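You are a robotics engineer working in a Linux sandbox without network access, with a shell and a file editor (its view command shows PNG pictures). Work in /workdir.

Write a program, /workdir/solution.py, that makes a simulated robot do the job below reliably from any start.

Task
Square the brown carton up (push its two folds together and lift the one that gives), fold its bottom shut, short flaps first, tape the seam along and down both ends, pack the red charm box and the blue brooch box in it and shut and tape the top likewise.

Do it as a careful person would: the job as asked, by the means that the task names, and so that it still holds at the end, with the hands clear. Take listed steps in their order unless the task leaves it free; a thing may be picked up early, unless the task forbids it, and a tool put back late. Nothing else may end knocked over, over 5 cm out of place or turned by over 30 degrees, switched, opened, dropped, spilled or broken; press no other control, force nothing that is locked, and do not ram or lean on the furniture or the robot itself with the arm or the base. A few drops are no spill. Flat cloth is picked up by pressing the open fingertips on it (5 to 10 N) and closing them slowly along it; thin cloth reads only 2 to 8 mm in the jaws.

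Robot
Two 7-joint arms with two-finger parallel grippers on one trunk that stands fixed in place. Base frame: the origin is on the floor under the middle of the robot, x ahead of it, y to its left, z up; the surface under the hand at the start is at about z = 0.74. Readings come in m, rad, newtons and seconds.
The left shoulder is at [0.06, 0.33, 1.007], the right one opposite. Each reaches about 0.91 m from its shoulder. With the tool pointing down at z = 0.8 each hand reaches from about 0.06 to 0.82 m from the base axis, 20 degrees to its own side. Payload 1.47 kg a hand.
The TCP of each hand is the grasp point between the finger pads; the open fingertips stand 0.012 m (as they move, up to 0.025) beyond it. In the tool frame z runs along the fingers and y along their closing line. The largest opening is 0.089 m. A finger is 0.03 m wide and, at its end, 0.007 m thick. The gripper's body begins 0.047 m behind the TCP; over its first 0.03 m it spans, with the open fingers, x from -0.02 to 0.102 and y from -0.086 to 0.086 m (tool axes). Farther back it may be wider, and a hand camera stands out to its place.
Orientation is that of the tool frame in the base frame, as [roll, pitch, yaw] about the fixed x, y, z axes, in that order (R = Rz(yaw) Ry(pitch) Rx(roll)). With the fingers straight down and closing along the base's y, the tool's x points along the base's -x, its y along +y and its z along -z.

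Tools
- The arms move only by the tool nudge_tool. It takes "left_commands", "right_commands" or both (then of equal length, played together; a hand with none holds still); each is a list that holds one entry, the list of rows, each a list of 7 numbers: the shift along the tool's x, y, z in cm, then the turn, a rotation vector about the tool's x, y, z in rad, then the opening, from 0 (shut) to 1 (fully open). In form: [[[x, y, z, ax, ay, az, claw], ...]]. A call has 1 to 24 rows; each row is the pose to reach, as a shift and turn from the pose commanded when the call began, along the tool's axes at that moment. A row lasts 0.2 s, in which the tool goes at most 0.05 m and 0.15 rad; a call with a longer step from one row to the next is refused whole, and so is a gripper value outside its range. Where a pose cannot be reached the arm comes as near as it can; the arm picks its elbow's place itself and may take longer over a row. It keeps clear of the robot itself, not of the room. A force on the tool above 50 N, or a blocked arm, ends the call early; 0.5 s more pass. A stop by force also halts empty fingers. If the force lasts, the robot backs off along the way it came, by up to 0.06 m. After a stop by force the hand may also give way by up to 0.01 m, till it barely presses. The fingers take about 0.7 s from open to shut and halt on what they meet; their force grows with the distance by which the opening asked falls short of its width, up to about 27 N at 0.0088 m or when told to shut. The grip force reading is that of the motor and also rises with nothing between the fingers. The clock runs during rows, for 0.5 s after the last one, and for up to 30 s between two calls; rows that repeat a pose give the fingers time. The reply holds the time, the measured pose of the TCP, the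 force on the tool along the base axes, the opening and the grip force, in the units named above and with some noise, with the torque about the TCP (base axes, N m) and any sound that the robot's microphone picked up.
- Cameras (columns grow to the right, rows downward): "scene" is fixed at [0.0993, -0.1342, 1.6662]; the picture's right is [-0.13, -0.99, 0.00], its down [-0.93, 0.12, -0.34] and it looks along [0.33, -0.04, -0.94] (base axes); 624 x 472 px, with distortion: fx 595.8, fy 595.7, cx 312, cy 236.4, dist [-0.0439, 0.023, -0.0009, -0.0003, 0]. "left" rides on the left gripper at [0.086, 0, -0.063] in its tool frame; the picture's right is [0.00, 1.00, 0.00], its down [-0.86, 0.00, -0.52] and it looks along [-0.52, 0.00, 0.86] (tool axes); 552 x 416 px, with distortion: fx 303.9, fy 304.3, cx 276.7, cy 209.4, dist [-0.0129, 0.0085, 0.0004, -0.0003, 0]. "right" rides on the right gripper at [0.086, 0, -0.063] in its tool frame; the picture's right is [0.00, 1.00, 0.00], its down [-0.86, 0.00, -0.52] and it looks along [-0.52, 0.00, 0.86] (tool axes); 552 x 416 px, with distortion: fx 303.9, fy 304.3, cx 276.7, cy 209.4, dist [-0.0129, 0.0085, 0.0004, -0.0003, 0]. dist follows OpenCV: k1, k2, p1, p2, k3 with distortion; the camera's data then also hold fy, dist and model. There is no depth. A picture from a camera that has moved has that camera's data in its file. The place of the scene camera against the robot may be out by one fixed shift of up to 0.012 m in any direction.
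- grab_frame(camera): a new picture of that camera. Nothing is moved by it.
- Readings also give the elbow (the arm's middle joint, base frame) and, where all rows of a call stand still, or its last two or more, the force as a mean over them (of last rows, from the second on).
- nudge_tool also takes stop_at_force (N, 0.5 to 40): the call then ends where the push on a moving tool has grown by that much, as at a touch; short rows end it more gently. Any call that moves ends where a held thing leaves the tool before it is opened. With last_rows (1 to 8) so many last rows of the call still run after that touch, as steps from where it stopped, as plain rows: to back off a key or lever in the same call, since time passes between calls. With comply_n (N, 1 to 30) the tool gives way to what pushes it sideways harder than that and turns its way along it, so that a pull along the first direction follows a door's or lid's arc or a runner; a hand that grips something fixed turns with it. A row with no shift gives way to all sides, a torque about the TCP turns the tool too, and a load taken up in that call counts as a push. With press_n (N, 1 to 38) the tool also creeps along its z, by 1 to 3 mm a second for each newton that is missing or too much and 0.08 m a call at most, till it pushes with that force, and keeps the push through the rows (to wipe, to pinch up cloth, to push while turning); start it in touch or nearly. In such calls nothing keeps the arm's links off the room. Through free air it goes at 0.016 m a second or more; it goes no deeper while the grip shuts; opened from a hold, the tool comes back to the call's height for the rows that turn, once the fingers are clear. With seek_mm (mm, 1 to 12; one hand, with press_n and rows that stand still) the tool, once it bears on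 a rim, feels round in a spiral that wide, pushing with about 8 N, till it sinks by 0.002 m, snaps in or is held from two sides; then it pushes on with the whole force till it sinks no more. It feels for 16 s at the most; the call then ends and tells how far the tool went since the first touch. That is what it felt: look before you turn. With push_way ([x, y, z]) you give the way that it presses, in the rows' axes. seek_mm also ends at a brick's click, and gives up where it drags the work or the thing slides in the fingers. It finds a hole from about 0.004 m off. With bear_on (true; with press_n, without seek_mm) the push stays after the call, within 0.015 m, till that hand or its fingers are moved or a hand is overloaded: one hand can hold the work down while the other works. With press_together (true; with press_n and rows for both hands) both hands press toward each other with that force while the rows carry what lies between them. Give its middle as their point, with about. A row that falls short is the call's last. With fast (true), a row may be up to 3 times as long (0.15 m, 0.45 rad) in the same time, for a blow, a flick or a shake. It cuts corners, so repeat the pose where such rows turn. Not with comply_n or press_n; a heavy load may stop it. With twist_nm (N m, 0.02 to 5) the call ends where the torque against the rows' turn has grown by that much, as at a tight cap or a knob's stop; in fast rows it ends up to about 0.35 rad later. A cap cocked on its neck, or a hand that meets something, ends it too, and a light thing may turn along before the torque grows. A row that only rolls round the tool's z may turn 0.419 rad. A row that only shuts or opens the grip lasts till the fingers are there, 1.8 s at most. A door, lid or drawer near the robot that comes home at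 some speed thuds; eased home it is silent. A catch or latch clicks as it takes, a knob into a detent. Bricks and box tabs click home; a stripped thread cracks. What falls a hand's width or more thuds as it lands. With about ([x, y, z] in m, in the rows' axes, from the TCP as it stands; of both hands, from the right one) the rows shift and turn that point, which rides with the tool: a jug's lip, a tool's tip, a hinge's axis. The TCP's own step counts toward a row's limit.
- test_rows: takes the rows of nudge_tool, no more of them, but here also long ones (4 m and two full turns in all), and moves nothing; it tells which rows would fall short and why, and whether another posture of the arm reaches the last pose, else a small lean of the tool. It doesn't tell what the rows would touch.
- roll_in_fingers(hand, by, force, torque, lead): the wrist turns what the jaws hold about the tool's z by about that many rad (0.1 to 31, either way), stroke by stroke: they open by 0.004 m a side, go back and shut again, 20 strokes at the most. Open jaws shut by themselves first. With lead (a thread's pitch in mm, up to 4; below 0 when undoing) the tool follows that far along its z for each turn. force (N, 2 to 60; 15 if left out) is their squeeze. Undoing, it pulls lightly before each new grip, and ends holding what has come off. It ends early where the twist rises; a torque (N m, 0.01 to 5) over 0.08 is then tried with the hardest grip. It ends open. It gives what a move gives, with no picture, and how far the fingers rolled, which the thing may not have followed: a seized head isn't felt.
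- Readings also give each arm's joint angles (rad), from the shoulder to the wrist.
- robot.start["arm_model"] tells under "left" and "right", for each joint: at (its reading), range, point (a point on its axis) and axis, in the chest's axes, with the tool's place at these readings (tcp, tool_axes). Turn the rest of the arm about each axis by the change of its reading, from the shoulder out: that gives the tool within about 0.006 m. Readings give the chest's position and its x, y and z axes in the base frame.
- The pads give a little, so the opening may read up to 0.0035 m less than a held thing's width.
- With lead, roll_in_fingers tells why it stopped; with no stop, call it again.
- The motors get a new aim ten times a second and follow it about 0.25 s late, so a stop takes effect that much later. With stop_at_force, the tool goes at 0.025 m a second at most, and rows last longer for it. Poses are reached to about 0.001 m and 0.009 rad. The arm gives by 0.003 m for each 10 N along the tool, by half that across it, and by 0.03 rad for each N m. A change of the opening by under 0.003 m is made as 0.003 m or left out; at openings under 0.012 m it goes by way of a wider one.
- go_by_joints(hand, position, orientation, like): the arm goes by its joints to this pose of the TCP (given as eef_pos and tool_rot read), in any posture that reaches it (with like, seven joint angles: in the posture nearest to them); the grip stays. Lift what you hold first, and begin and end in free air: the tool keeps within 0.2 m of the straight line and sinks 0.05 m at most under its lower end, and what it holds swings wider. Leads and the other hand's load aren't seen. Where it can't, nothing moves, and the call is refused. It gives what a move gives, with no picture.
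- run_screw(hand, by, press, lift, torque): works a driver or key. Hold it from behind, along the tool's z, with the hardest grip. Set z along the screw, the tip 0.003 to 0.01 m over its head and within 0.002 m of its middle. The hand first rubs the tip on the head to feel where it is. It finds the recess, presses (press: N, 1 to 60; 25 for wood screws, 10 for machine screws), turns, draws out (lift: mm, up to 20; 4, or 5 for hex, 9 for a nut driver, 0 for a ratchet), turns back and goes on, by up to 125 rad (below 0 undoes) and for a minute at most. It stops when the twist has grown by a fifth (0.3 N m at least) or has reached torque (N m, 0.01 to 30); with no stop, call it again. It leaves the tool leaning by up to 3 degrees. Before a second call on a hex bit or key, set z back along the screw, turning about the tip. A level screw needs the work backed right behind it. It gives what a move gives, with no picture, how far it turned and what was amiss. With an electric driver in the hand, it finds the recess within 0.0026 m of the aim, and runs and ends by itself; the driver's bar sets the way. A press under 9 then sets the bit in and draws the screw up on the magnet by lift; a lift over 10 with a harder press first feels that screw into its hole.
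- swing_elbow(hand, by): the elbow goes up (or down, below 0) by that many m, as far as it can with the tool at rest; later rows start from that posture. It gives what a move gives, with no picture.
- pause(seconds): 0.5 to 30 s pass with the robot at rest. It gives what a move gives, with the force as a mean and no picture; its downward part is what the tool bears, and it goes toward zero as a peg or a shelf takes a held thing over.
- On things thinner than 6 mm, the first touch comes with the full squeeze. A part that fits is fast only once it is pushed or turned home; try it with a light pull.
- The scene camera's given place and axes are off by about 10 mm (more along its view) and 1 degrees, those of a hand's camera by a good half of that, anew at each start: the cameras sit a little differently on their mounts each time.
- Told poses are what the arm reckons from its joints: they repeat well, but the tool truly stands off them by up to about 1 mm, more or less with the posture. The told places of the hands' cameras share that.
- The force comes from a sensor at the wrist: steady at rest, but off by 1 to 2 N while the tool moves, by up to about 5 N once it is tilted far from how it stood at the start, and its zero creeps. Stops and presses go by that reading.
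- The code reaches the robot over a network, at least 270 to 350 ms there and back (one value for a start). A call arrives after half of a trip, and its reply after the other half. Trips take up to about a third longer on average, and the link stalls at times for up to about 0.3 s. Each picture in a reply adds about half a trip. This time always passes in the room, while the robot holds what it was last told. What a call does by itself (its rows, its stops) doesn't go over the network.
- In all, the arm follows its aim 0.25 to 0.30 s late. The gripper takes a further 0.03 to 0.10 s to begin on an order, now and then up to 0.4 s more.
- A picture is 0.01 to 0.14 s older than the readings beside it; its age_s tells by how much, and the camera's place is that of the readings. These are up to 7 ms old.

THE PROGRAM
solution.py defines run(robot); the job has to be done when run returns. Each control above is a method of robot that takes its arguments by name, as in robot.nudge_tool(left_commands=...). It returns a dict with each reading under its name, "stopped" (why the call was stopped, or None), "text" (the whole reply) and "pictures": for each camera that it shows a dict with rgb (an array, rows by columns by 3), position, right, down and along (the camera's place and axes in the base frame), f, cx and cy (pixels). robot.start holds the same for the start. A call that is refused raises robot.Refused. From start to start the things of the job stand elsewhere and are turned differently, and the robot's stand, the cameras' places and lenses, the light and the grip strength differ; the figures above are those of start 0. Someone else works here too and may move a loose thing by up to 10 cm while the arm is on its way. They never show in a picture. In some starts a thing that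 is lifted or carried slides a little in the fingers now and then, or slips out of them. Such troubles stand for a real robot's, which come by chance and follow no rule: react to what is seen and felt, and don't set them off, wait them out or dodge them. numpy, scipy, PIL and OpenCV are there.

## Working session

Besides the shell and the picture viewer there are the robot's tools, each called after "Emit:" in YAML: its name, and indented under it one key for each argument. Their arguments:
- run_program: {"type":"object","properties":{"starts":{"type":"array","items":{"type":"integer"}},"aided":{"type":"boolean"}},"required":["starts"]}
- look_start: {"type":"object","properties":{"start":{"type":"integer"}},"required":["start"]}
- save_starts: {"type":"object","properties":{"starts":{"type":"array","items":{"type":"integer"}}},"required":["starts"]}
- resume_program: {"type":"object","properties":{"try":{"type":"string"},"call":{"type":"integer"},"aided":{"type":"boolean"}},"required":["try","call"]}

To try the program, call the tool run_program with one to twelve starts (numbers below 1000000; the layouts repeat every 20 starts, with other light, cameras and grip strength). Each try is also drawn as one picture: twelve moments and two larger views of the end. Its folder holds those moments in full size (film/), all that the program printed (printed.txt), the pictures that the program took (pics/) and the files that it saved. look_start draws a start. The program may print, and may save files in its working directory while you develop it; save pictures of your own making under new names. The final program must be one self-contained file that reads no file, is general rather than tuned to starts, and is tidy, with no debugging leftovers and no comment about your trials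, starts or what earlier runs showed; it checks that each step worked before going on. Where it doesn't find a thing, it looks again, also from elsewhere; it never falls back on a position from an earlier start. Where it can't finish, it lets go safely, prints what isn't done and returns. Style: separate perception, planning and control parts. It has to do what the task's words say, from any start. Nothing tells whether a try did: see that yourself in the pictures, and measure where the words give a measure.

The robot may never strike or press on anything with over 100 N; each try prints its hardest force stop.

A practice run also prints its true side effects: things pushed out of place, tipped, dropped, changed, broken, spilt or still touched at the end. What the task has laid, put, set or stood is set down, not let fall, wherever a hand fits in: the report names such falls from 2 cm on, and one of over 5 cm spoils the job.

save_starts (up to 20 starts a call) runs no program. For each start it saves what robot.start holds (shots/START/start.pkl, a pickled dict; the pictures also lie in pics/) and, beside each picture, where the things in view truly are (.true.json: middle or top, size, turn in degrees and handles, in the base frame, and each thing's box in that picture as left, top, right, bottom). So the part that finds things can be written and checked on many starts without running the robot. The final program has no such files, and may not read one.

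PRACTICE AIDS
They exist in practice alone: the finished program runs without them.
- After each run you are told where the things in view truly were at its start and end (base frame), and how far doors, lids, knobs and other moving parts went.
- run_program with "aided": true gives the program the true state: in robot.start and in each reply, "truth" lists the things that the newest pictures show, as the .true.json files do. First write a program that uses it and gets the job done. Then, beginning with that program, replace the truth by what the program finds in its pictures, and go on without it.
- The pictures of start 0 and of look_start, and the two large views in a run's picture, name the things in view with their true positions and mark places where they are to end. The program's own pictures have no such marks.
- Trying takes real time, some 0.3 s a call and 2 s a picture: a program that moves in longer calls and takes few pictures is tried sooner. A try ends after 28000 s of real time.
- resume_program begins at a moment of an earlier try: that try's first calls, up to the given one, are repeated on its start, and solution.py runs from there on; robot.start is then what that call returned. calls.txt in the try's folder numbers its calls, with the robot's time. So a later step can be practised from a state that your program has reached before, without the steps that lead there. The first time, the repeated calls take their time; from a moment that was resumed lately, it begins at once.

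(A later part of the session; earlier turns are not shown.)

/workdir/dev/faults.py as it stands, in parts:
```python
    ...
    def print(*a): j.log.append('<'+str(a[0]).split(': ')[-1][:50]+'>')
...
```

```bash
cd /workdir && ls && wc -l src/*.py
```

```text
bak
dev
exp
pics
runs
shots
solution.py
src
start0
view
   160 src/10_geometry.py
   129 src/20_robot_model.py
   369 src/25_things.py
   171 src/30_views.py
   256 src/35_finding.py
    84 src/40_watching.py
   184 src/50_motion_planning.py
   275 src/55_skills.py
   290 src/60_tactics.py
   136 src/70_hands.py
    66 src/75_mover.py
   135 src/78_worker.py
    51 src/79_taper.py
   414 src/80_job.py
     2 src/90_run.py
  2722 total
```

```bash
cd /workdir && cat src/*.py > solution.py && python3 -c "import ast,sys; ast.parse(open('solution.py').read()); print('ok')" && awk 'length>125 {c++} END {print c}' solution.py && awk '{ if (length>m) m=length } END {print m}' solution.py; python3 -m pyflakes solution.py 2>&1 | head
```

```text
ok
4
167
python3.13: No module named pyflakes
```

```bash
cd /workdir && cat src/10_geometry.py src/20_robot_model.py
```

```text
"""Square up a flat carton, close and tape its bottom, pack two boxes in it, close and tape its top.

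Parts: geometry and models, perception, planning, control, and the job that ties them together.
Lengths are in metres, forces in newtons, joint angles in radians and all other angles in degrees.
"""
import itertools
import re
from collections import Counter
from contextlib import contextmanager, suppress
from copy import copy
from dataclasses import dataclass, field, replace
from functools import cache, partial
from typing import Callable, NamedTuple

import cv2
import numpy as np
from scipy.optimize import least_squares
from scipy.spatial import cKDTree
from scipy.spatial.transform import Rotation

# ======================================================================================
# Geometry
# ======================================================================================

X, Y, UP = np.eye(3)
SIDES = ("left", "right")


class Setback(Exception):
    """A step could not be planned or did not work."""


class Cramped(Setback):
    """There is no room for the hands to do a step."""


def vec(*values):
    return np.array(values, float)


def norm(v):
    return np.linalg.norm(v, axis=-1)


def unit(v):
    v = np.asarray(v, float)
    return v / np.maximum(norm(v), 1e-12)[..., None]


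def cos(degrees):
    return np.cos(np.radians(degrees))


def sin(degrees):
    return np.sin(np.radians(degrees))


def wrap(degrees, period=360.0):
    return (degrees + period / 2) % period - period / 2


def heading(yaw):
    return vec(cos(yaw), sin(yaw), 0.0)


def bearing(v):
    return float(np.degrees(np.arctan2(v[1], v[0])))


def at_height(point, z):
    return vec(point[0], point[1], z)


def turn(axis, degrees):
    x, y, z = unit(axis)
    k = np.array([[0, -z, y], [z, 0, -x], [-y, x, 0]])
    return np.eye(3) + sin(degrees) * k + (1 - cos(degrees)) * k @ k


def from_rotvec(w):
    return turn(w, np.degrees(norm(w)))


def to_rotvec(R):
    """Rotation vectors of rotation matrices that turn by less than half a turn."""
    s = 0.5 * np.stack([R[..., 2, 1] - R[..., 1, 2], R[..., 0, 2] - R[..., 2, 0],
                        R[..., 1, 0] - R[..., 0, 1]], -1)
    return unit(s) * np.arctan2(norm(s), (np.trace(R, axis1=-2, axis2=-1) - 1) / 2)[..., None]


def swing_onto(a, b):
    """The least rotation that takes one unit vector to another."""
    return turn(np.cross(a, b), np.degrees(np.arctan2(norm(np.cross(a, b)), a @ b)))


def frame(z, x):
    """Right-handed axes with the given z and an x as near as can be to the given one."""
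    z = unit(z)
    x = unit(x - z * (x @ z))
    return np.column_stack([x, np.cross(z, x), z])


def leaning(toward, degrees):
    """The downward direction, swung by an angle toward a level direction."""
    return -UP * cos(degrees) + toward * sin(degrees)


def other(side):
    return SIDES[1 - SIDES.index(side)]


class Pose(NamedTuple):
    """Place and axes of a tool or thing; grip is a tool's opening from 0 to 1."""
    p: np.ndarray
    R: np.ndarray
    grip: float = 0.0

    def shifted(self, by):
        return Pose(self.p + by, self.R, self.grip)

    def gripping(self, grip):
        return Pose(self.p, self.R, grip)

    def toward(self, goal, t):
        R = self.R @ from_rotvec(to_rotvec(self.R.T @ goal.R) * t)
        return Pose(self.p + (goal.p - self.p) * t, R, self.grip + (goal.grip - self.grip) * t)

    def carry(self, local):
        """A pose given in this frame, in the base frame."""
        return Pose(self.p + self.R @ local.p, self.R @ local.R, local.grip)

    def inverse(self):
        return Pose(-self.R.T @ self.p, self.R.T)

    def points(self, local):
        return self.p + local @ self.R.T


CUBE = np.array(list(itertools.product((-1.0, 1.0), repeat=3)))


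class Block(NamedTuple):
    """An oriented box."""
    centre: np.ndarray
    axes: np.ndarray
    half: np.ndarray

    @classmethod
    def between(cls, low, high, pose=Pose(np.zeros(3), np.eye(3))):
        low, high = np.asarray(low, float), np.asarray(high, float)
        return cls(pose.points((low + high) / 2), pose.R, (high - low) / 2)

    def corners(self):
        return self.centre + (CUBE * self.half) @ self.axes.T

    def distance(self, points):
        d = np.abs((points - self.centre) @ self.axes) - self.half
        return norm(np.maximum(d, 0)) + np.minimum(d.max(-1), 0)


# ======================================================================================
# Model of the robot
# ======================================================================================

JAW_SPAN = 0.0888
FINGER_HALF_WIDTH = 0.015
FINGER_THICKNESS = 0.007
CAMERA_MOUNT = Pose(vec(0.086, 0.0, -0.063), frame(vec(-0.516, 0.0, 0.8566), vec(0.0, 1.0, 0.0)))


def finger_reach(grip):
    """How far the fingertips stand beyond the TCP."""
    return np.sqrt(0.055 ** 2 - (0.0445 * grip - 0.009) ** 2) - 0.030


def tip_at(point, R, grip=0.0):
    """The tool pose that has the middle between the fingertips at a point."""
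    return Pose(point - R[:, 2] * finger_reach(grip), R, grip)


def touching(point, normal, R, grip=0.0):
    """The tool pose whose fingertips just touch a surface, given its outward normal."""
    half = vec(FINGER_HALF_WIDTH, FINGER_THICKNESS + grip * JAW_SPAN / 2)
    return tip_at(point + normal * (half @ np.abs(normal @ R[:, :2])), R, grip)


def hand_spheres(grip):
    """Rows of x, y, z and radius in the tool frame; the last six are the fingers."""
    jaw, tip = grip * JAW_SPAN / 2, finger_reach(grip) - 0.007
    knuckle = [np.interp(grip, (0.0, 0.62, 1.0), way) for way in ((0.041, 0.062, 0.073), (-0.044, -0.055, -0.066))]
    rows = [(0, 0, -0.195, 0.044), (0, 0, -0.152, 0.048), (-0.036, 0, -0.107, 0.030),
            (0.090, 0, -0.083, 0.026), (0.055, 0, -0.110, 0.016)]
    for s in (-1, 1):
        rows += [(0, s * 0.020, -0.115, 0.037), (0, s * 0.025, -0.073, 0.033),
                 (0, s * knuckle[0], knuckle[1], 0.017), (0, s * (jaw + 0.02), tip - 0.052, 0.016)]
    for s in (-1, 1):
        rows += [(0, s * (jaw + 0.006), tip - 0.030, 0.016),
                 (0.009, s * (jaw + 0.002), tip, 0.007), (-0.009, s * (jaw + 0.002), tip, 0.007)]
    return np.array(rows)


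class Arm:
    """Kinematics and a hull of spheres for one arm; all methods work on batches of postures."""

    REST = vec(0.0, 0.0, 0.0, 2.0, 0.0, 1.0, 0.0)
    SPREAD = vec(0.8, 0.55, 0.7, 0.65, 1.1, 0.8, 0.0)
    # Spheres round the links: joint, shifts along two joints' axes (mirrored for the right arm), radius.
    LINKS = ((1, 1, 0.020, 0, 0.000, 0.065), (1, 1, 0.000, 0, 0.180, 0.070), (1, 1, -0.060, 2, 0.000, 0.060),
             (1, 1, -0.060, 2, -0.090, 0.055), (1, 1, -0.020, 2, -0.170, 0.058), (1, 1, 0.000, 2, -0.240, 0.055),
             (3, 3, 0.040, 4, 0.000, 0.060), (3, 3, -0.040, 4, 0.000, 0.060), (4, 4, 0.290, 5, 0.000, 0.062),
             (4, 4, 0.230, 5, 0.000, 0.055), (4, 4, 0.170, 5, 0.015, 0.055), (4, 4, 0.110, 5, 0.070, 0.040),
             (4, 4, 0.050, 5, 0.080, 0.040), (4, 4, 0.000, 5, 0.045, 0.050), (4, 4, 0.000, 5, -0.020, 0.050),
             (6, 6, 0.090, 5, 0.000, 0.055))
    TRUNK, WRIST = 5, 13

    def __init__(self, model, chest):
        self.zero = np.array(model["at"], float)
        self.limits = np.array(model["range"], float)
        self.pivots = chest.points(np.array(model["point"], float))
        self.axes = unit(np.array(model["axis"], float) @ chest.R.T)
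        tool_axes = Rotation.from_matrix(np.array(model["tool_axes"]).T).as_matrix()
        self.tool = chest.carry(Pose(np.array(model["tcp"], float), tool_axes))
        self.skews = np.array([np.cross(np.eye(3), a) for a in self.axes])
        self.shoulder = self.pivots[1]
        self.pedestal = Block(self.shoulder - UP * 0.1, np.eye(3), vec(0.09, 0.11, 0.19))
        self.mirror = np.sign(self.shoulder[1])
        self.link_mix = np.zeros((len(self.LINKS), 14))
        for mix, (joint, first, along_first, second, along_second, _) in zip(self.link_mix, self.LINKS):
            mix[[joint, 7 + first, 7 + second]] = 1, along_first * self.mirror, along_second * self.mirror
        self.link_radii = np.array([link[-1] for link in self.LINKS])
        self.roll_sign = np.sign(self.axes[6] @ self.tool.R[:, 2])
        samples = self.within_limits(self.REST + self.SPREAD * np.random.default_rng(0).normal(size=(40000, 7)))
        p, R, _, _ = self.forward(samples)
        self.samples, self.sample_axes, self.index = samples, R, cKDTree(self.signature(p, R))

    @staticmethod
    def signature(p, R):
        return np.concatenate([p - 0.2 * R[..., 2], 0.2 * R[..., 2]], -1)

    def within_limits(self, q):
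        return np.clip(q, self.limits[:, 0] + 0.04, self.limits[:, 1] - 0.04)

    def leeway(self, q):
        """Distance from the nearest joint limit."""
        return np.minimum(q - self.limits[:, 0], self.limits[:, 1] - q).min(-1)

    def forward(self, q):
        """TCP, tool axes, joint points and joint axes."""
        R, t, points, axes = np.eye(3), np.zeros(q.shape[:-1] + (3,)), [], []
        s, c = np.sin(q - self.zero)[..., None, None], 1 - np.cos(q - self.zero)[..., None, None]
        for i, k in enumerate(self.skews):
            points.append(R @ self.pivots[i] + t)
            R = R @ (np.eye(3) + s[..., i, :, :] * k + c[..., i, :, :] * (k @ k))
            axes.append(R @ self.axes[i])
            t = points[-1] - R @ self.pivots[i]
        return R @ self.tool.p + t, R @ self.tool.R, np.stack(points, -2), np.stack(axes, -2)

    def pose(self, q, grip=0.0):
        return Pose(*self.forward(q)[:2], grip)

    def seeds(self, p, R, count):
        """For each tool pose, some postures that nearly reach it."""
        nearest = self.index.query(self.signature(p, R), count)[1].reshape(len(p), count)
        q, wanted = self.samples[nearest], R[:, None, :, 0]
        x, y = self.sample_axes[nearest][..., 0], self.sample_axes[nearest][..., 1]
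        q[..., 6] = self.roll_sign * np.arctan2((wanted * y).sum(-1), (wanted * x).sum(-1))
        return self.within_limits(q)

    def solve(self, p, R, q, steps, relax=0.0):
        """Least-motion inverse kinematics from q; returns the postures and what they miss by."""
        for step in range(steps + 1):
            tcp, axes, points, spins = self.forward(q)
            error = np.concatenate([p - tcp, 0.3 * to_rotvec(R @ axes.swapaxes(-1, -2))], -1)
            if step == steps:
                return q, norm(error)
            Jt = np.concatenate([np.cross(spins, tcp[..., None, :] - points), 0.3 * spins], -1)
            J = Jt.swapaxes(-1, -2)
            drift = ((self.REST - q) * relax * (step < steps - 3))[..., None]
            change = (drift + Jt @ np.linalg.solve(J @ Jt + 1e-4 * np.eye(6), error[..., None] - J @ drift))[..., 0]
            q = self.within_limits(q + change / np.maximum(1, np.abs(change).max(-1, keepdims=True) / 0.5))

    def hull(self, q, hand):
        """Centres and radii of the spheres round the links and, given in the tool frame, the hand."""
        tcp, R, points, axes = self.forward(q)
        links = self.link_mix @ np.concatenate([points, axes], -2)
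        tool = tcp[..., None, :] + hand[..., :3] @ R.swapaxes(-1, -2)
        return np.concatenate([links, tool], -2), np.r_[self.link_radii, hand.reshape(-1, *hand.shape[-2:])[0, :, 3]]
```

```bash
cd /workdir && cat src/25_things.py src/30_views.py
```

```text
# ======================================================================================
# Models of the things
# ======================================================================================

TABLE = 0.74
BOARD = 0.0035
HALF_LENGTH, HALF_WIDTH = 0.105, 0.075
LONG_HINGE, SHORT_HINGE, FLAP = 0.0504, 0.0464, 0.0766
BOTTOM, TOP = -1, 1
FLAT_SKEW = 2.0
ROLLER, ROLL_CENTRE, ROLL_RADIUS, GUN_HALF_WIDTH = 0.012, vec(-0.105, 0.058, 0.0), 0.055, 0.029
HANDLE_LOW, HANDLE_HIGH = vec(-0.295, 0.022, -0.016), vec(-0.168, 0.044, 0.016)
BOX_SIZES = {"red": vec(0.120, 0.052, 0.030), "blue": vec(0.085, 0.055, 0.034)}
LEAFLET_SIZE = vec(0.195, 0.42, 0.265)
TABLE_DEPTH = 0.62


class Solid(NamedTuple):
    """A convex body of one colour; one with none only hides the others."""
    vertices: np.ndarray
    colour: str = ""


class Mark(NamedTuple):
    """Level points about a thing's middle that show a colour or, with a negative weight, do not."""
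    colour: str
    z: float
    points: np.ndarray
    weight: float


def rectangle(half_x, half_y, count=6):
    t = np.linspace(-1, 1, count, endpoint=False)
    side = np.c_[t, np.ones(count)]
    return np.r_[side, -side, side[:, ::-1] * (1, -1), side[:, ::-1] * (-1, 1)] * (half_x, half_y)


def circle(centre, radius, count=24):
    angles = np.arange(count) * 360 / count
    return centre + radius * np.c_[cos(angles), sin(angles), np.zeros(count)]


@dataclass(frozen=True)
class Thing:
    """Something that lies on the table."""
    pose: Pose

    @property
    def yaw(self):
        return bearing(self.pose.R[:, 0])

    def moved(self, dx, dy, by):
        return replace(self, pose=Pose(self.pose.p + vec(dx, dy, 0), turn(UP, by) @ self.pose.R))

    def placed(self, spot, yaw):
        return self.moved(*(spot[:2] - self.pose.p[:2]), yaw - self.yaw)

    def varied(self, x):
        """The thing with the changes that a fit may make; doubts() gives their likely sizes."""
        return self.moved(*x[:3])

    def doubts(self):
        return vec(0.02, 0.02, 8.0)

    def upsets(self):
        """The other ways in which it may have come to rest after a fall or a knock."""
        return []

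    def distance(self, other):
        """How far apart two places of the thing are, with a turn counted at an arm of 0.15 m."""
        return norm(self.pose.p[:2] - other.pose.p[:2]) + 0.15 * np.radians(abs(wrap(self.yaw - other.yaw)))


@dataclass(frozen=True)
class Box(Thing):
    """x runs along its length. Only its deep lid has the colour; upper_side is 1 with that up, -1 with it down, else 0."""
    colour: str = "red"
    upper_side: int = 1

    @classmethod
    def lying(cls, colour, upper_side=1):
        box = cls(Pose(UP * TABLE, np.eye(3)), colour, upper_side)
        return replace(box, pose=box.pose.shifted(UP * box.half[2]))

    @property
    def name(self):
        return self.colour + " box"

    @property
    def half(self):
        return BOX_SIZES[self.colour][[0, 1, 2] if self.upper_side else [0, 2, 1]] / 2

    def upsets(self):
        return [Box.lying(self.colour, side).placed(self.pose.p, self.yaw) for side in (1, -1, 0)]

    def blocks(self):
        return [Block(self.pose.p, self.pose.R, self.half)]

    def lid(self):
        less = 0.4 * self.half * (UP if self.upper_side else Y)
        return Block(self.pose.points(less * self.upper_side), self.pose.R, self.half - less)

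    def solids(self):
        base = [Solid(block.corners()) for block in self.blocks() if self.upper_side < 0]
        return [Solid(self.lid().corners(), self.colour), *base]

    def marks(self):
        (_, _, z), _, half = self.lid()
        z, inset, weight = (z, 0.0, 2.0) if self.upper_side < 0 else (z + half[2], 0.006, 1.0)
        return [Mark(self.colour, z, rectangle(*half[:2] - inset), weight),
                Mark(self.colour, z, rectangle(*half[:2] + 0.012), -0.5)]


@dataclass(frozen=True)
class Gun(Thing):
    """The origin is the middle of the roller; x points to the nose, y to the roll, z along the roller."""
    name = "tape gun"
    PLATE = ((0.006, -0.005), (0.006, 0.006), (-0.076, 0.074), (-0.18, 0.07), (-0.18, 0.012))
    SPHERES = np.array([(-0.008, 0.006, 0, 0.030), (-0.045, 0.022, 0, 0.034)]
                       + [(*centre, 0.036) for centre in circle(ROLL_CENTRE, 0.027, 6)]
                       + [(x, 0.033, 0, 0.021) for x in (-0.185, -0.22, -0.255, -0.285)])

    @classmethod
    def lying(cls):
        return cls(Pose(vec(0, 0, TABLE + GUN_HALF_WIDTH), np.eye(3)))

    @property
    def upper_side(self):
        """Which end of the roller is up, or 0 while it stands."""
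        return int(np.round(self.pose.R[2, 2]))

    def lies_like(self, other):
        return self.upper_side == other.upper_side and self.distance(other) < 0.04

    def upsets(self):
        """On either side, on its roller and on its roll."""
        rests = ((0, 0, GUN_HALF_WIDTH), (180, 0, 0.025), (90, -6.6, ROLLER), (-90, -21, 0.147))
        return [Gun(Pose(at_height(self.pose.p, TABLE + z), turn(UP, self.yaw) @ turn(Y, pitch) @ turn(X, roll)))
                for roll, pitch, z in rests]

    def skin(self):
        return np.concatenate([block.corners() for block in self.blocks()])

    def rolled(self, by):
        """A gun that lies on a side, turned about its length round the edge that stays on the table."""
        R = turn(heading(self.yaw), by)
        pivot = at_height(min(self.skin(), key=lambda corner: R[2] @ corner), TABLE)
        return Gun(Pose(pivot + R @ (self.pose.p - pivot), R @ self.pose.R))

    def blocks(self):
        z = GUN_HALF_WIDTH
        roll = [Block(self.pose.points(ROLL_CENTRE), self.pose.R @ turn(UP, a), vec(0.053, 0.022, z))
                for a in (0, 45, 90, 135)]
        return roll + [Block.between((-0.295, 0.021, -z), (-0.16, 0.046, 0.017), self.pose),
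                       Block.between((-0.07, -0.012, -z), (0.012, 0.04, z), self.pose)]

    def solids(self):
        def disc(radius, low, high):
            return self.pose.points(np.concatenate([circle(ROLL_CENTRE + UP * z, radius) for z in (low, high)]))

        plate = self.pose.points(np.c_[self.PLATE, np.full(len(self.PLATE), -GUN_HALF_WIDTH)])
        side = Solid(plate) if self.pose.R[2, 2] < -0.7 else Solid(disc(0.037, 0.024, 0.025), "red")
        return [Solid(disc(ROLL_RADIUS, -0.024, 0.024), "orange"), side,
                Solid(Block.between(HANDLE_LOW, HANDLE_HIGH, self.pose).corners(), "red")]

    def marks(self):
        def mark(colour, local, above, weight):
            points = local @ self.pose.R.T @ turn(UP, self.yaw)
            return Mark(colour, self.pose.p[2] + points[:, 2].mean() + above, points[:, :2], weight)

        handle = mark("red", np.linspace((-0.285, 0.033, 0), (-0.185, 0.033, 0), 12), 0.012, 0.4)
        if not self.upper_side:
            return [handle, mark("orange", ROLL_CENTRE + rectangle(0.03, 0.014) @ (X, UP), 0.045, 0.6)]
        return [handle, mark("orange", circle(ROLL_CENTRE, 0.046), 0.024, 0.4),
                mark("red", circle(ROLL_CENTRE, 0.028), 0.024, 0.2)]


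@dataclass(frozen=True)
class Carton(Thing):
    """x runs along the seam and z toward the top flaps; the origin is the middle of the tube.

    skew is the angle between its walls. flaps holds, for the bottom and for the top, how far the
    short flaps at -x and +x and the long flaps at -y and +y are folded in; taped holds the ends that are sealed.
    """
    skew: float = 90.0
    flaps: dict = field(default_factory=lambda: {BOTTOM: np.zeros(4), TOP: np.zeros(4)})
    taped: tuple = ()
    name = "carton"

    @classmethod
    def flat(cls):
        return cls(Pose(np.zeros(3), frame(vec(0, 1, 0), vec(1, 0, 0))), FLAT_SKEW).settled()

    @property
    def upper_end(self):
        """Which end is up, or 0 while it lies on a wall."""
        return int(np.round(self.pose.R[2, 2]))

    @property
    def yaw(self):
        axes = self.pose.R
        return bearing(axes[:, 0] if abs(axes[2, 0]) < 0.7 else axes[:, 1])

    @property
    def short_flaps(self):
        return self.flaps[self.upper_end][:2]

    @property
    def long_flaps(self):
        return self.flaps[self.upper_end][2:]

    @property
    def floor_height(self):
        return self.pose.p[2] - SHORT_HINGE

    @property
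    def lid_height(self):
        return self.pose.p[2] + LONG_HINGE + BOARD

    def panels(self):
        """Corners of the four walls and the eight flaps."""
        along, across = vec(1, 0, 0), vec(cos(self.skew), -sin(self.skew), 0)
        panels = []
        for index, (middle, edge, hinge) in enumerate(((-along * HALF_LENGTH, across * HALF_WIDTH, SHORT_HINGE),
                                                       (along * HALF_LENGTH, -across * HALF_WIDTH, SHORT_HINGE),
                                                       (across * HALF_WIDTH, along * HALF_LENGTH, LONG_HINGE),
                                                       (-across * HALF_WIDTH, -along * HALF_LENGTH, LONG_HINGE))):
            out = unit(np.cross(edge, UP))
            panels.append(middle + out * BOARD / 2 + CUBE @ np.array([edge, out * BOARD / 2, UP * hinge]))
            for end, angles in self.flaps.items():
                tipward = end * UP * cos(angles[index]) - out * sin(angles[index])
                face = end * UP * sin(angles[index]) + out * cos(angles[index])
                halves = np.array([edge - unit(edge) * 0.002, face * BOARD / 2, tipward * FLAP / 2])
                panels.append(middle + end * UP * hinge + halves[1] + halves[2] + CUBE @ halves)
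        return self.pose.points(np.array(panels))

    def skin(self):
        """Points all over its panels."""
        a, b = np.meshgrid(np.linspace(0, 1, 6), np.linspace(0, 1, 3))
        corners = self.panels()[:, None, :, :]
        first = corners[..., 0, :]
        return (first + a.reshape(-1, 1) * (corners[..., 4, :] - first)
                + b.reshape(-1, 1) * (corners[..., 1, :] - first)).reshape(-1, 3)

    def settled(self):
        """The same, resting on the table with the face that is lowest."""
        normals = np.array([Y, UP, vec(sin(self.skew), cos(self.skew), 0)]) @ self.pose.R.T
        upward = max([*normals, *-normals], key=lambda normal: normal[2])
        level = replace(self, pose=Pose(self.pose.p, swing_onto(upward, UP) @ self.pose.R))
        return replace(level, pose=level.pose.shifted(UP * (TABLE - level.panels()[..., 2].min())))

    def opened(self, skew):
        """The same at another skew, with the wall that it lies on where it is."""
        by = self.pose.R[:, 0] * HALF_WIDTH * (cos(skew) - cos(self.skew))
        return replace(self, skew=skew, pose=self.pose.shifted(by)).settled()

    def folded(self, short=None, long=None):
        """The same with the upper end's short or long flaps at an angle."""
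        angles = self.flaps[self.upper_end].copy()
        for which, angle in ((slice(0, 2), short), (slice(2, 4), long)):
            if angle is not None:
                angles[which] = angle
        return replace(self, flaps={**self.flaps, self.upper_end: angles})

    def sealed(self):
        return replace(self.folded(90, 90), taped=(*self.taped, self.upper_end))

    def tipped(self, axis, by):
        """The same, turned about a level axis, with its lowest point on the table."""
        turned = replace(self, pose=Pose(self.pose.p, turn(axis, by) @ self.pose.R))
        return replace(turned, pose=turned.pose.shifted(UP * (TABLE - turned.panels()[..., 2].min())))

    def upsets(self):
        return [self.tipped(axis, by).settled() for axis in self.pose.R.T[:2] for by in (90, -90) if self.upper_end]

    def bounds(self, origin):
        """Its least and greatest coordinates in a frame."""
        corners = origin.inverse().points(self.panels().reshape(-1, 3))
        return corners.min(0), corners.max(0)

    def blocks(self):
        return [Block.between(*self.bounds(self.pose), self.pose)]

    def solids(self):
        return [Solid(corners, "tan") for corners in self.panels()]

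    def marks(self):
        low, high = self.bounds(Pose(at_height(self.pose.p, 0), turn(UP, self.yaw)))
        middle, half = (low + high)[:2] / 2, (high - low)[:2] / 2
        top = high[2]
        if self.upper_end:
            top = self.lid_height if self.long_flaps.min() > 30 else top - 0.005
        return [Mark("tan", top, middle + rectangle(*half - 0.008)[np.abs(rectangle(1, 1)[:, 1]) > 0.6], 0.6),
                Mark("tan", TABLE + 0.007, middle + rectangle(*half - 0.008), 0.4),
                Mark("tan", top, middle + rectangle(*half + 0.012), -0.6)]

    def varied(self, x):
        carton = replace(self.moved(*x[:3]), skew=self.skew + x[3])
        if self.upper_end:
            return replace(carton, flaps={**self.flaps, self.upper_end: self.flaps[self.upper_end] + x[4:]})
        return carton.settled()

    def doubts(self):
        flaps = []
        if self.upper_end:
            covered = self.long_flaps.max() > 30
            flaps = np.repeat((0.01 if covered else 4.0, 0.01 if self.upper_end in self.taped else 4.0), 2)
        return np.r_[super().doubts(), 0.01 if self.skew < 5 else 1.0 if self.taped else 4.0, flaps]


class Table(NamedTuple):
    """x runs from the near edge away from the robot, y from the right edge to the left."""
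    pose: Pose
    width: float

    def inset(self, points):
        """How far inside the top's outline points are."""
        x, y, _ = np.moveaxis(self.pose.inverse().points(points), -1, 0)
        return np.minimum.reduce([x, TABLE_DEPTH - x, y, self.width - y])


ROBOT_STAND = [Block.between((-0.3, -0.6, 0.0), (0.17, 0.6, TABLE)), Block.between((-0.3, -0.12, 0.0), (-0.04, 0.12, 2.0))]


UNSEEN_ROOM = ROBOT_STAND + [Block.between((0.2, -1.2, 0.0), (1.3, 1.2, 0.86)),
                             Block.between((0.57, -1.2, 0.0), (1.3, 1.2, 1.03))]


class World:
    """The table, what stands around it, and by name the things that lie on it."""

    def __init__(self, table, leaflet):
        self.table, self.things = table, {}
        wall = (TABLE_DEPTH, -2, 0), (2, 2, 3)
        next_table = (-0.15, -2, 0), (1, -0.09, TABLE + 0.06)
        next_leaflet = (0.36, -2, 0), (1, -0.13, TABLE + 0.3)
        self.fixtures = ROBOT_STAND + leaflet + [Block.between(*span, table.pose) for span in (wall, next_table, next_leaflet)]

    def having(self, thing):
        """The same world with a thing at another place."""
        world = copy(self)
        world.things = {**self.things, thing.name: thing}
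        return world

    @property
    def middle(self):
        """The middle of the free part of the table."""
        return self.table.pose.points(vec(0.2, self.table.width / 2, TABLE))

    @property
    def boxes(self):
        return [thing for thing in self.things.values() if isinstance(thing, Box)]

    def blocks(self, *but):
        return self.fixtures + [block for name, thing in self.things.items() if name not in but for block in thing.blocks()]

    def corners(self, *but):
        return np.concatenate([block.corners() for block in self.blocks(*but)])

    def room(self, points, *but):
        """How far clouds of points are from the nearest obstacle."""
        return np.minimum.reduce([block.distance(points).min(-1) for block in self.blocks(*but)])

    def room_around(self, thing):
        """How far a thing is from everything else."""
        corners = self.corners(thing.name)
        return min(self.room(thing.skin(), thing.name), *(block.distance(corners).min() for block in thing.blocks()))


# ======================================================================================
# Perception: pictures and cameras
# ======================================================================================

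# Hue, its leeway, and the strengths of tint at which likeness rises and falls, all against the table's grey.
COLOURS = {"grey": (0, 360, (-1, -0.5, 0.07, 0.13)), "tan": (57, 11, (0.24, 0.33, 0.60, 0.75)),
           "orange": (63, 11, (0.55, 0.70, 3, 4)), "red": (3, 16, (0.35, 0.55, 3, 4)),
           "blue": (-120, 22, (0.14, 0.24, 3, 4))}


class View:
    """A picture with the camera that took it and the robot's hull at that moment."""

    def __init__(self, camera, picture, spheres):
        self.camera = camera
        self.rgb = np.asarray(picture["rgb"], np.uint8)
        self.focal = vec(picture["f"], picture.get("fy", picture["f"]))
        self.middle = vec(picture["cx"], picture["cy"])
        self.dist = np.array(picture.get("dist", np.zeros(5)), float)
        axes = np.column_stack([picture["right"], picture["down"], picture["along"]])
        self.told = Pose(vec(*picture["position"]), Rotation.from_matrix(axes).as_matrix())
        self.pose = self.told
        self.clear = self.clear_of(spheres)
        self.soft = cv2.GaussianBlur(self.rgb.astype(np.float32), (0, 0), 0.7) + 6
        self.shade = np.log(self.soft)
        self.tint = -np.diff(self.shade, axis=2)
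        self.grey = np.zeros(2, np.float32)
        self.maps = {}

    def correct(self, mount, grey):
        """Apply what is known of the camera: its true place on its mount and its tint of the table."""
        self.pose, self.grey, self.maps = self.told.carry(mount), np.float32(grey), {}
        return self

    def likeness(self, colour):
        """From 0 to 1, how well each pixel has that colour."""
        if colour not in self.maps:
            hue, spread, strengths = COLOURS[colour]
            x, y = np.moveaxis(self.tint - self.grey, 2, 0)
            off = np.abs(wrap(np.degrees(np.arctan2(y, x)) - hue))
            like = np.interp(np.hypot(x, y), strengths, (0, 1, 1, 0)) * np.clip(2 - off / spread, 0, 1)
            self.maps[colour] = like.astype(np.float32)
        return self.maps[colour]

    def rays(self, pixels):
        """Directions in the camera's own axes."""
        K = np.array([[self.focal[0], 0, self.middle[0]], [0, self.focal[1], self.middle[1]], [0, 0, 1]])
        flat = cv2.undistortPoints(np.asarray(pixels, float).reshape(-1, 1, 2), K, self.dist)[:, 0]
        return unit(np.c_[flat, np.ones(len(flat))])

    def project(self, points):
        local = (points - self.pose.p) @ self.pose.R
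        xy = local[..., :2] / np.maximum(local[..., 2:], 1e-3)
        k1, k2, p1, p2, _ = self.dist
        x, y = np.clip(xy[..., 0], -2, 2), np.clip(xy[..., 1], -2, 2)
        r = x * x + y * y
        radial = 1 + k1 * r + k2 * r * r
        bent = np.stack([x * radial + 2 * p1 * x * y + p2 * (r + 2 * x * x),
                         y * radial + 2 * p2 * x * y + p1 * (r + 2 * y * y)], -1)
        return bent * self.focal + self.middle

    def clear_of(self, spheres):
        """1 where the robot cannot be in the picture, else 0."""
        height, width = self.rgb.shape[:2]
        grid = np.stack(np.meshgrid(np.arange(1.5, width, 4), np.arange(1.5, height, 4)), -1)
        centres = (spheres[:, :3] - self.told.p) @ self.told.R
        radii, reach = spheres[:, 3] * 1.1 + 0.008, norm(centres)
        seen = (reach > radii + 0.012) & (centres[:, 2] > 0)
        hidden = self.rays(grid) @ unit(centres[seen]).T > np.sqrt(1 - (radii[seen] / reach[seen]) ** 2)
        clear = 1 - hidden.any(1).reshape(grid.shape[:2]).astype(np.float32)
        return cv2.resize(clear, (width, height), interpolation=cv2.INTER_NEAREST)

    def without(self, blocks):
        """The same view, blind where the blocks may hide something."""
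        view = copy(self)
        view.clear = self.clear.copy()
        for block in blocks:
            corners = block._replace(half=block.half + 0.004).corners()
            points = np.concatenate([corners + (corner - corners) * t for corner in corners for t in (0, 0.25, 0.5)])
            points = points[(points - self.pose.p) @ self.pose.R[:, 2] > 0.005]
            if len(points) > 2:
                cv2.fillConvexPoly(view.clear, cv2.convexHull(np.int32(self.project(points))), 0.0)
        return view

    @staticmethod
    def sample(image, pixels):
        """Values of a map between its pixels; 0 outside of it."""
        flat = pixels.reshape(-1, 2).astype(np.float32)
        padded = np.resize(flat, (len(flat) // 1024 + 1, 1024, 2))
        values = cv2.remap(image, padded, None, cv2.INTER_LINEAR, borderMode=cv2.BORDER_CONSTANT)
        return values.reshape(-1, *image.shape[2:])[:len(flat)].reshape(pixels.shape[:-1] + image.shape[2:])


def matched_rays(views):
    """Pairs of rays that meet in a feature: both views' numbers and the directions in their own axes."""
    sift, found, pairs = cv2.SIFT_create(1500, contrastThreshold=0.02, enable_precise_upscale=True), [], []
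    for view in views:
        keys, marks = sift.detectAndCompute(cv2.cvtColor(view.rgb, cv2.COLOR_RGB2GRAY), view.clear.astype(np.uint8))
        enough = len(keys) > 10
        found.append(enough and (view.rays([k.pt for k in keys]), np.sqrt(marks / marks.sum(1, keepdims=True))))
    for i, j in itertools.combinations([k for k, f in enumerate(found) if f], 2):
        (rays_i, marks_i), (rays_j, marks_j) = found[i], found[j]
        base = views[j].told.p - views[i].told.p
        if norm(base) < 0.05:
            continue
        planes = unit(np.cross(base, rays_i @ views[i].told.R.T))
        unlike = np.sqrt(np.maximum(2 - 2 * marks_i @ marks_j.T, 0))
        unlike[np.abs(planes @ views[j].told.R @ rays_j.T) > 0.09] = 2
        order = np.argpartition(unlike, 1, axis=1)[:, :2]
        best, second = np.take_along_axis(unlike, order, 1).T
        mutual = unlike.argmin(0)[order[:, 0]] == np.arange(len(order))
        pairs += [(i, j, rays_i[k], rays_j[order[k, 0]])
                  for k in np.flatnonzero(mutual & (best < 0.75 * second) & (best < 0.5))]
    return [np.array(column) for column in zip(*pairs)]


def calibrate(views):
    """Each camera's true place on its mount, such that the features of all views line up."""
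    cameras = sorted({view.camera for view in views})
    doubt = np.array([vec(0.008, 0.008, 0.008, 0.014, 0.014, 0.014) * (1.0 if name == "scene" else 0.55)
                      for name in cameras])
    pairs = matched_rays(views)

    def corrections(x):
        return {name: Pose(row[:3], from_rotvec(row[3:])) for name, row in zip(cameras, x.reshape(-1, 6) * doubt)}

    def misses(x):
        fixes = corrections(x)
        poses = [view.told.carry(fixes[view.camera]) for view in views]
        p, R = np.array([pose.p for pose in poses]), np.array([pose.R for pose in poses])
        i, j, a, b = pairs
        a, b, base = np.einsum("nij,nj->ni", R[i], a), np.einsum("nij,nj->ni", R[j], b), p[j] - p[i]
        return (np.cross(a, b) * base).sum(1) / np.hypot(norm(np.cross(base, a)), norm(np.cross(base, b)))

    x = np.zeros(doubt.size)
    if not pairs or len(pairs[0]) < 150:
        return corrections(x)
    for scale in (0.03, 0.015, 0.007, 0.004, 0.002, 0.002):
        weight = 1 / (1 + (misses(x) / scale) ** 2) / (3 * scale)
        x = least_squares(lambda y: np.r_[misses(y) * weight, y], x, max_nfev=4).x
    return corrections(x)


def table_tint(views):
    """The commonest near-neutral tint in front of the robot, in the views of one camera."""
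    spots = level_grid(np.arange(0.25, 0.7, 0.01), np.arange(-0.5, 0.3, 0.01), TABLE)
    tints = []
    for view in views:
        pixels = view.project(spots)
        tints.append(view.sample(view.tint, pixels)[view.sample(view.clear, pixels) > 0.99])
    tints, grey = np.concatenate(tints), np.zeros(2)
    for reach in (0.2, 0.12, 0.08, 0.06, 0.05):
        near = tints[norm(tints - grey) < reach]
        grey = np.median(near, 0) if len(near) > 50 else grey
    return grey


def level_grid(xs, ys, z):
    return np.stack(np.broadcast_arrays(xs[:, None], ys[None, :], z), -1)


def colour_at(views, colour, points):
    """The likeness of a colour at points, over the views that show them, and how many do."""
    total, count = 0, 0
    for view in views:
        pixels = view.project(points)
        seen = view.sample(view.clear, pixels)
        total, count = total + seen * view.sample(view.likeness(colour), pixels), count + seen
    return total / np.maximum(count, 1), count
```

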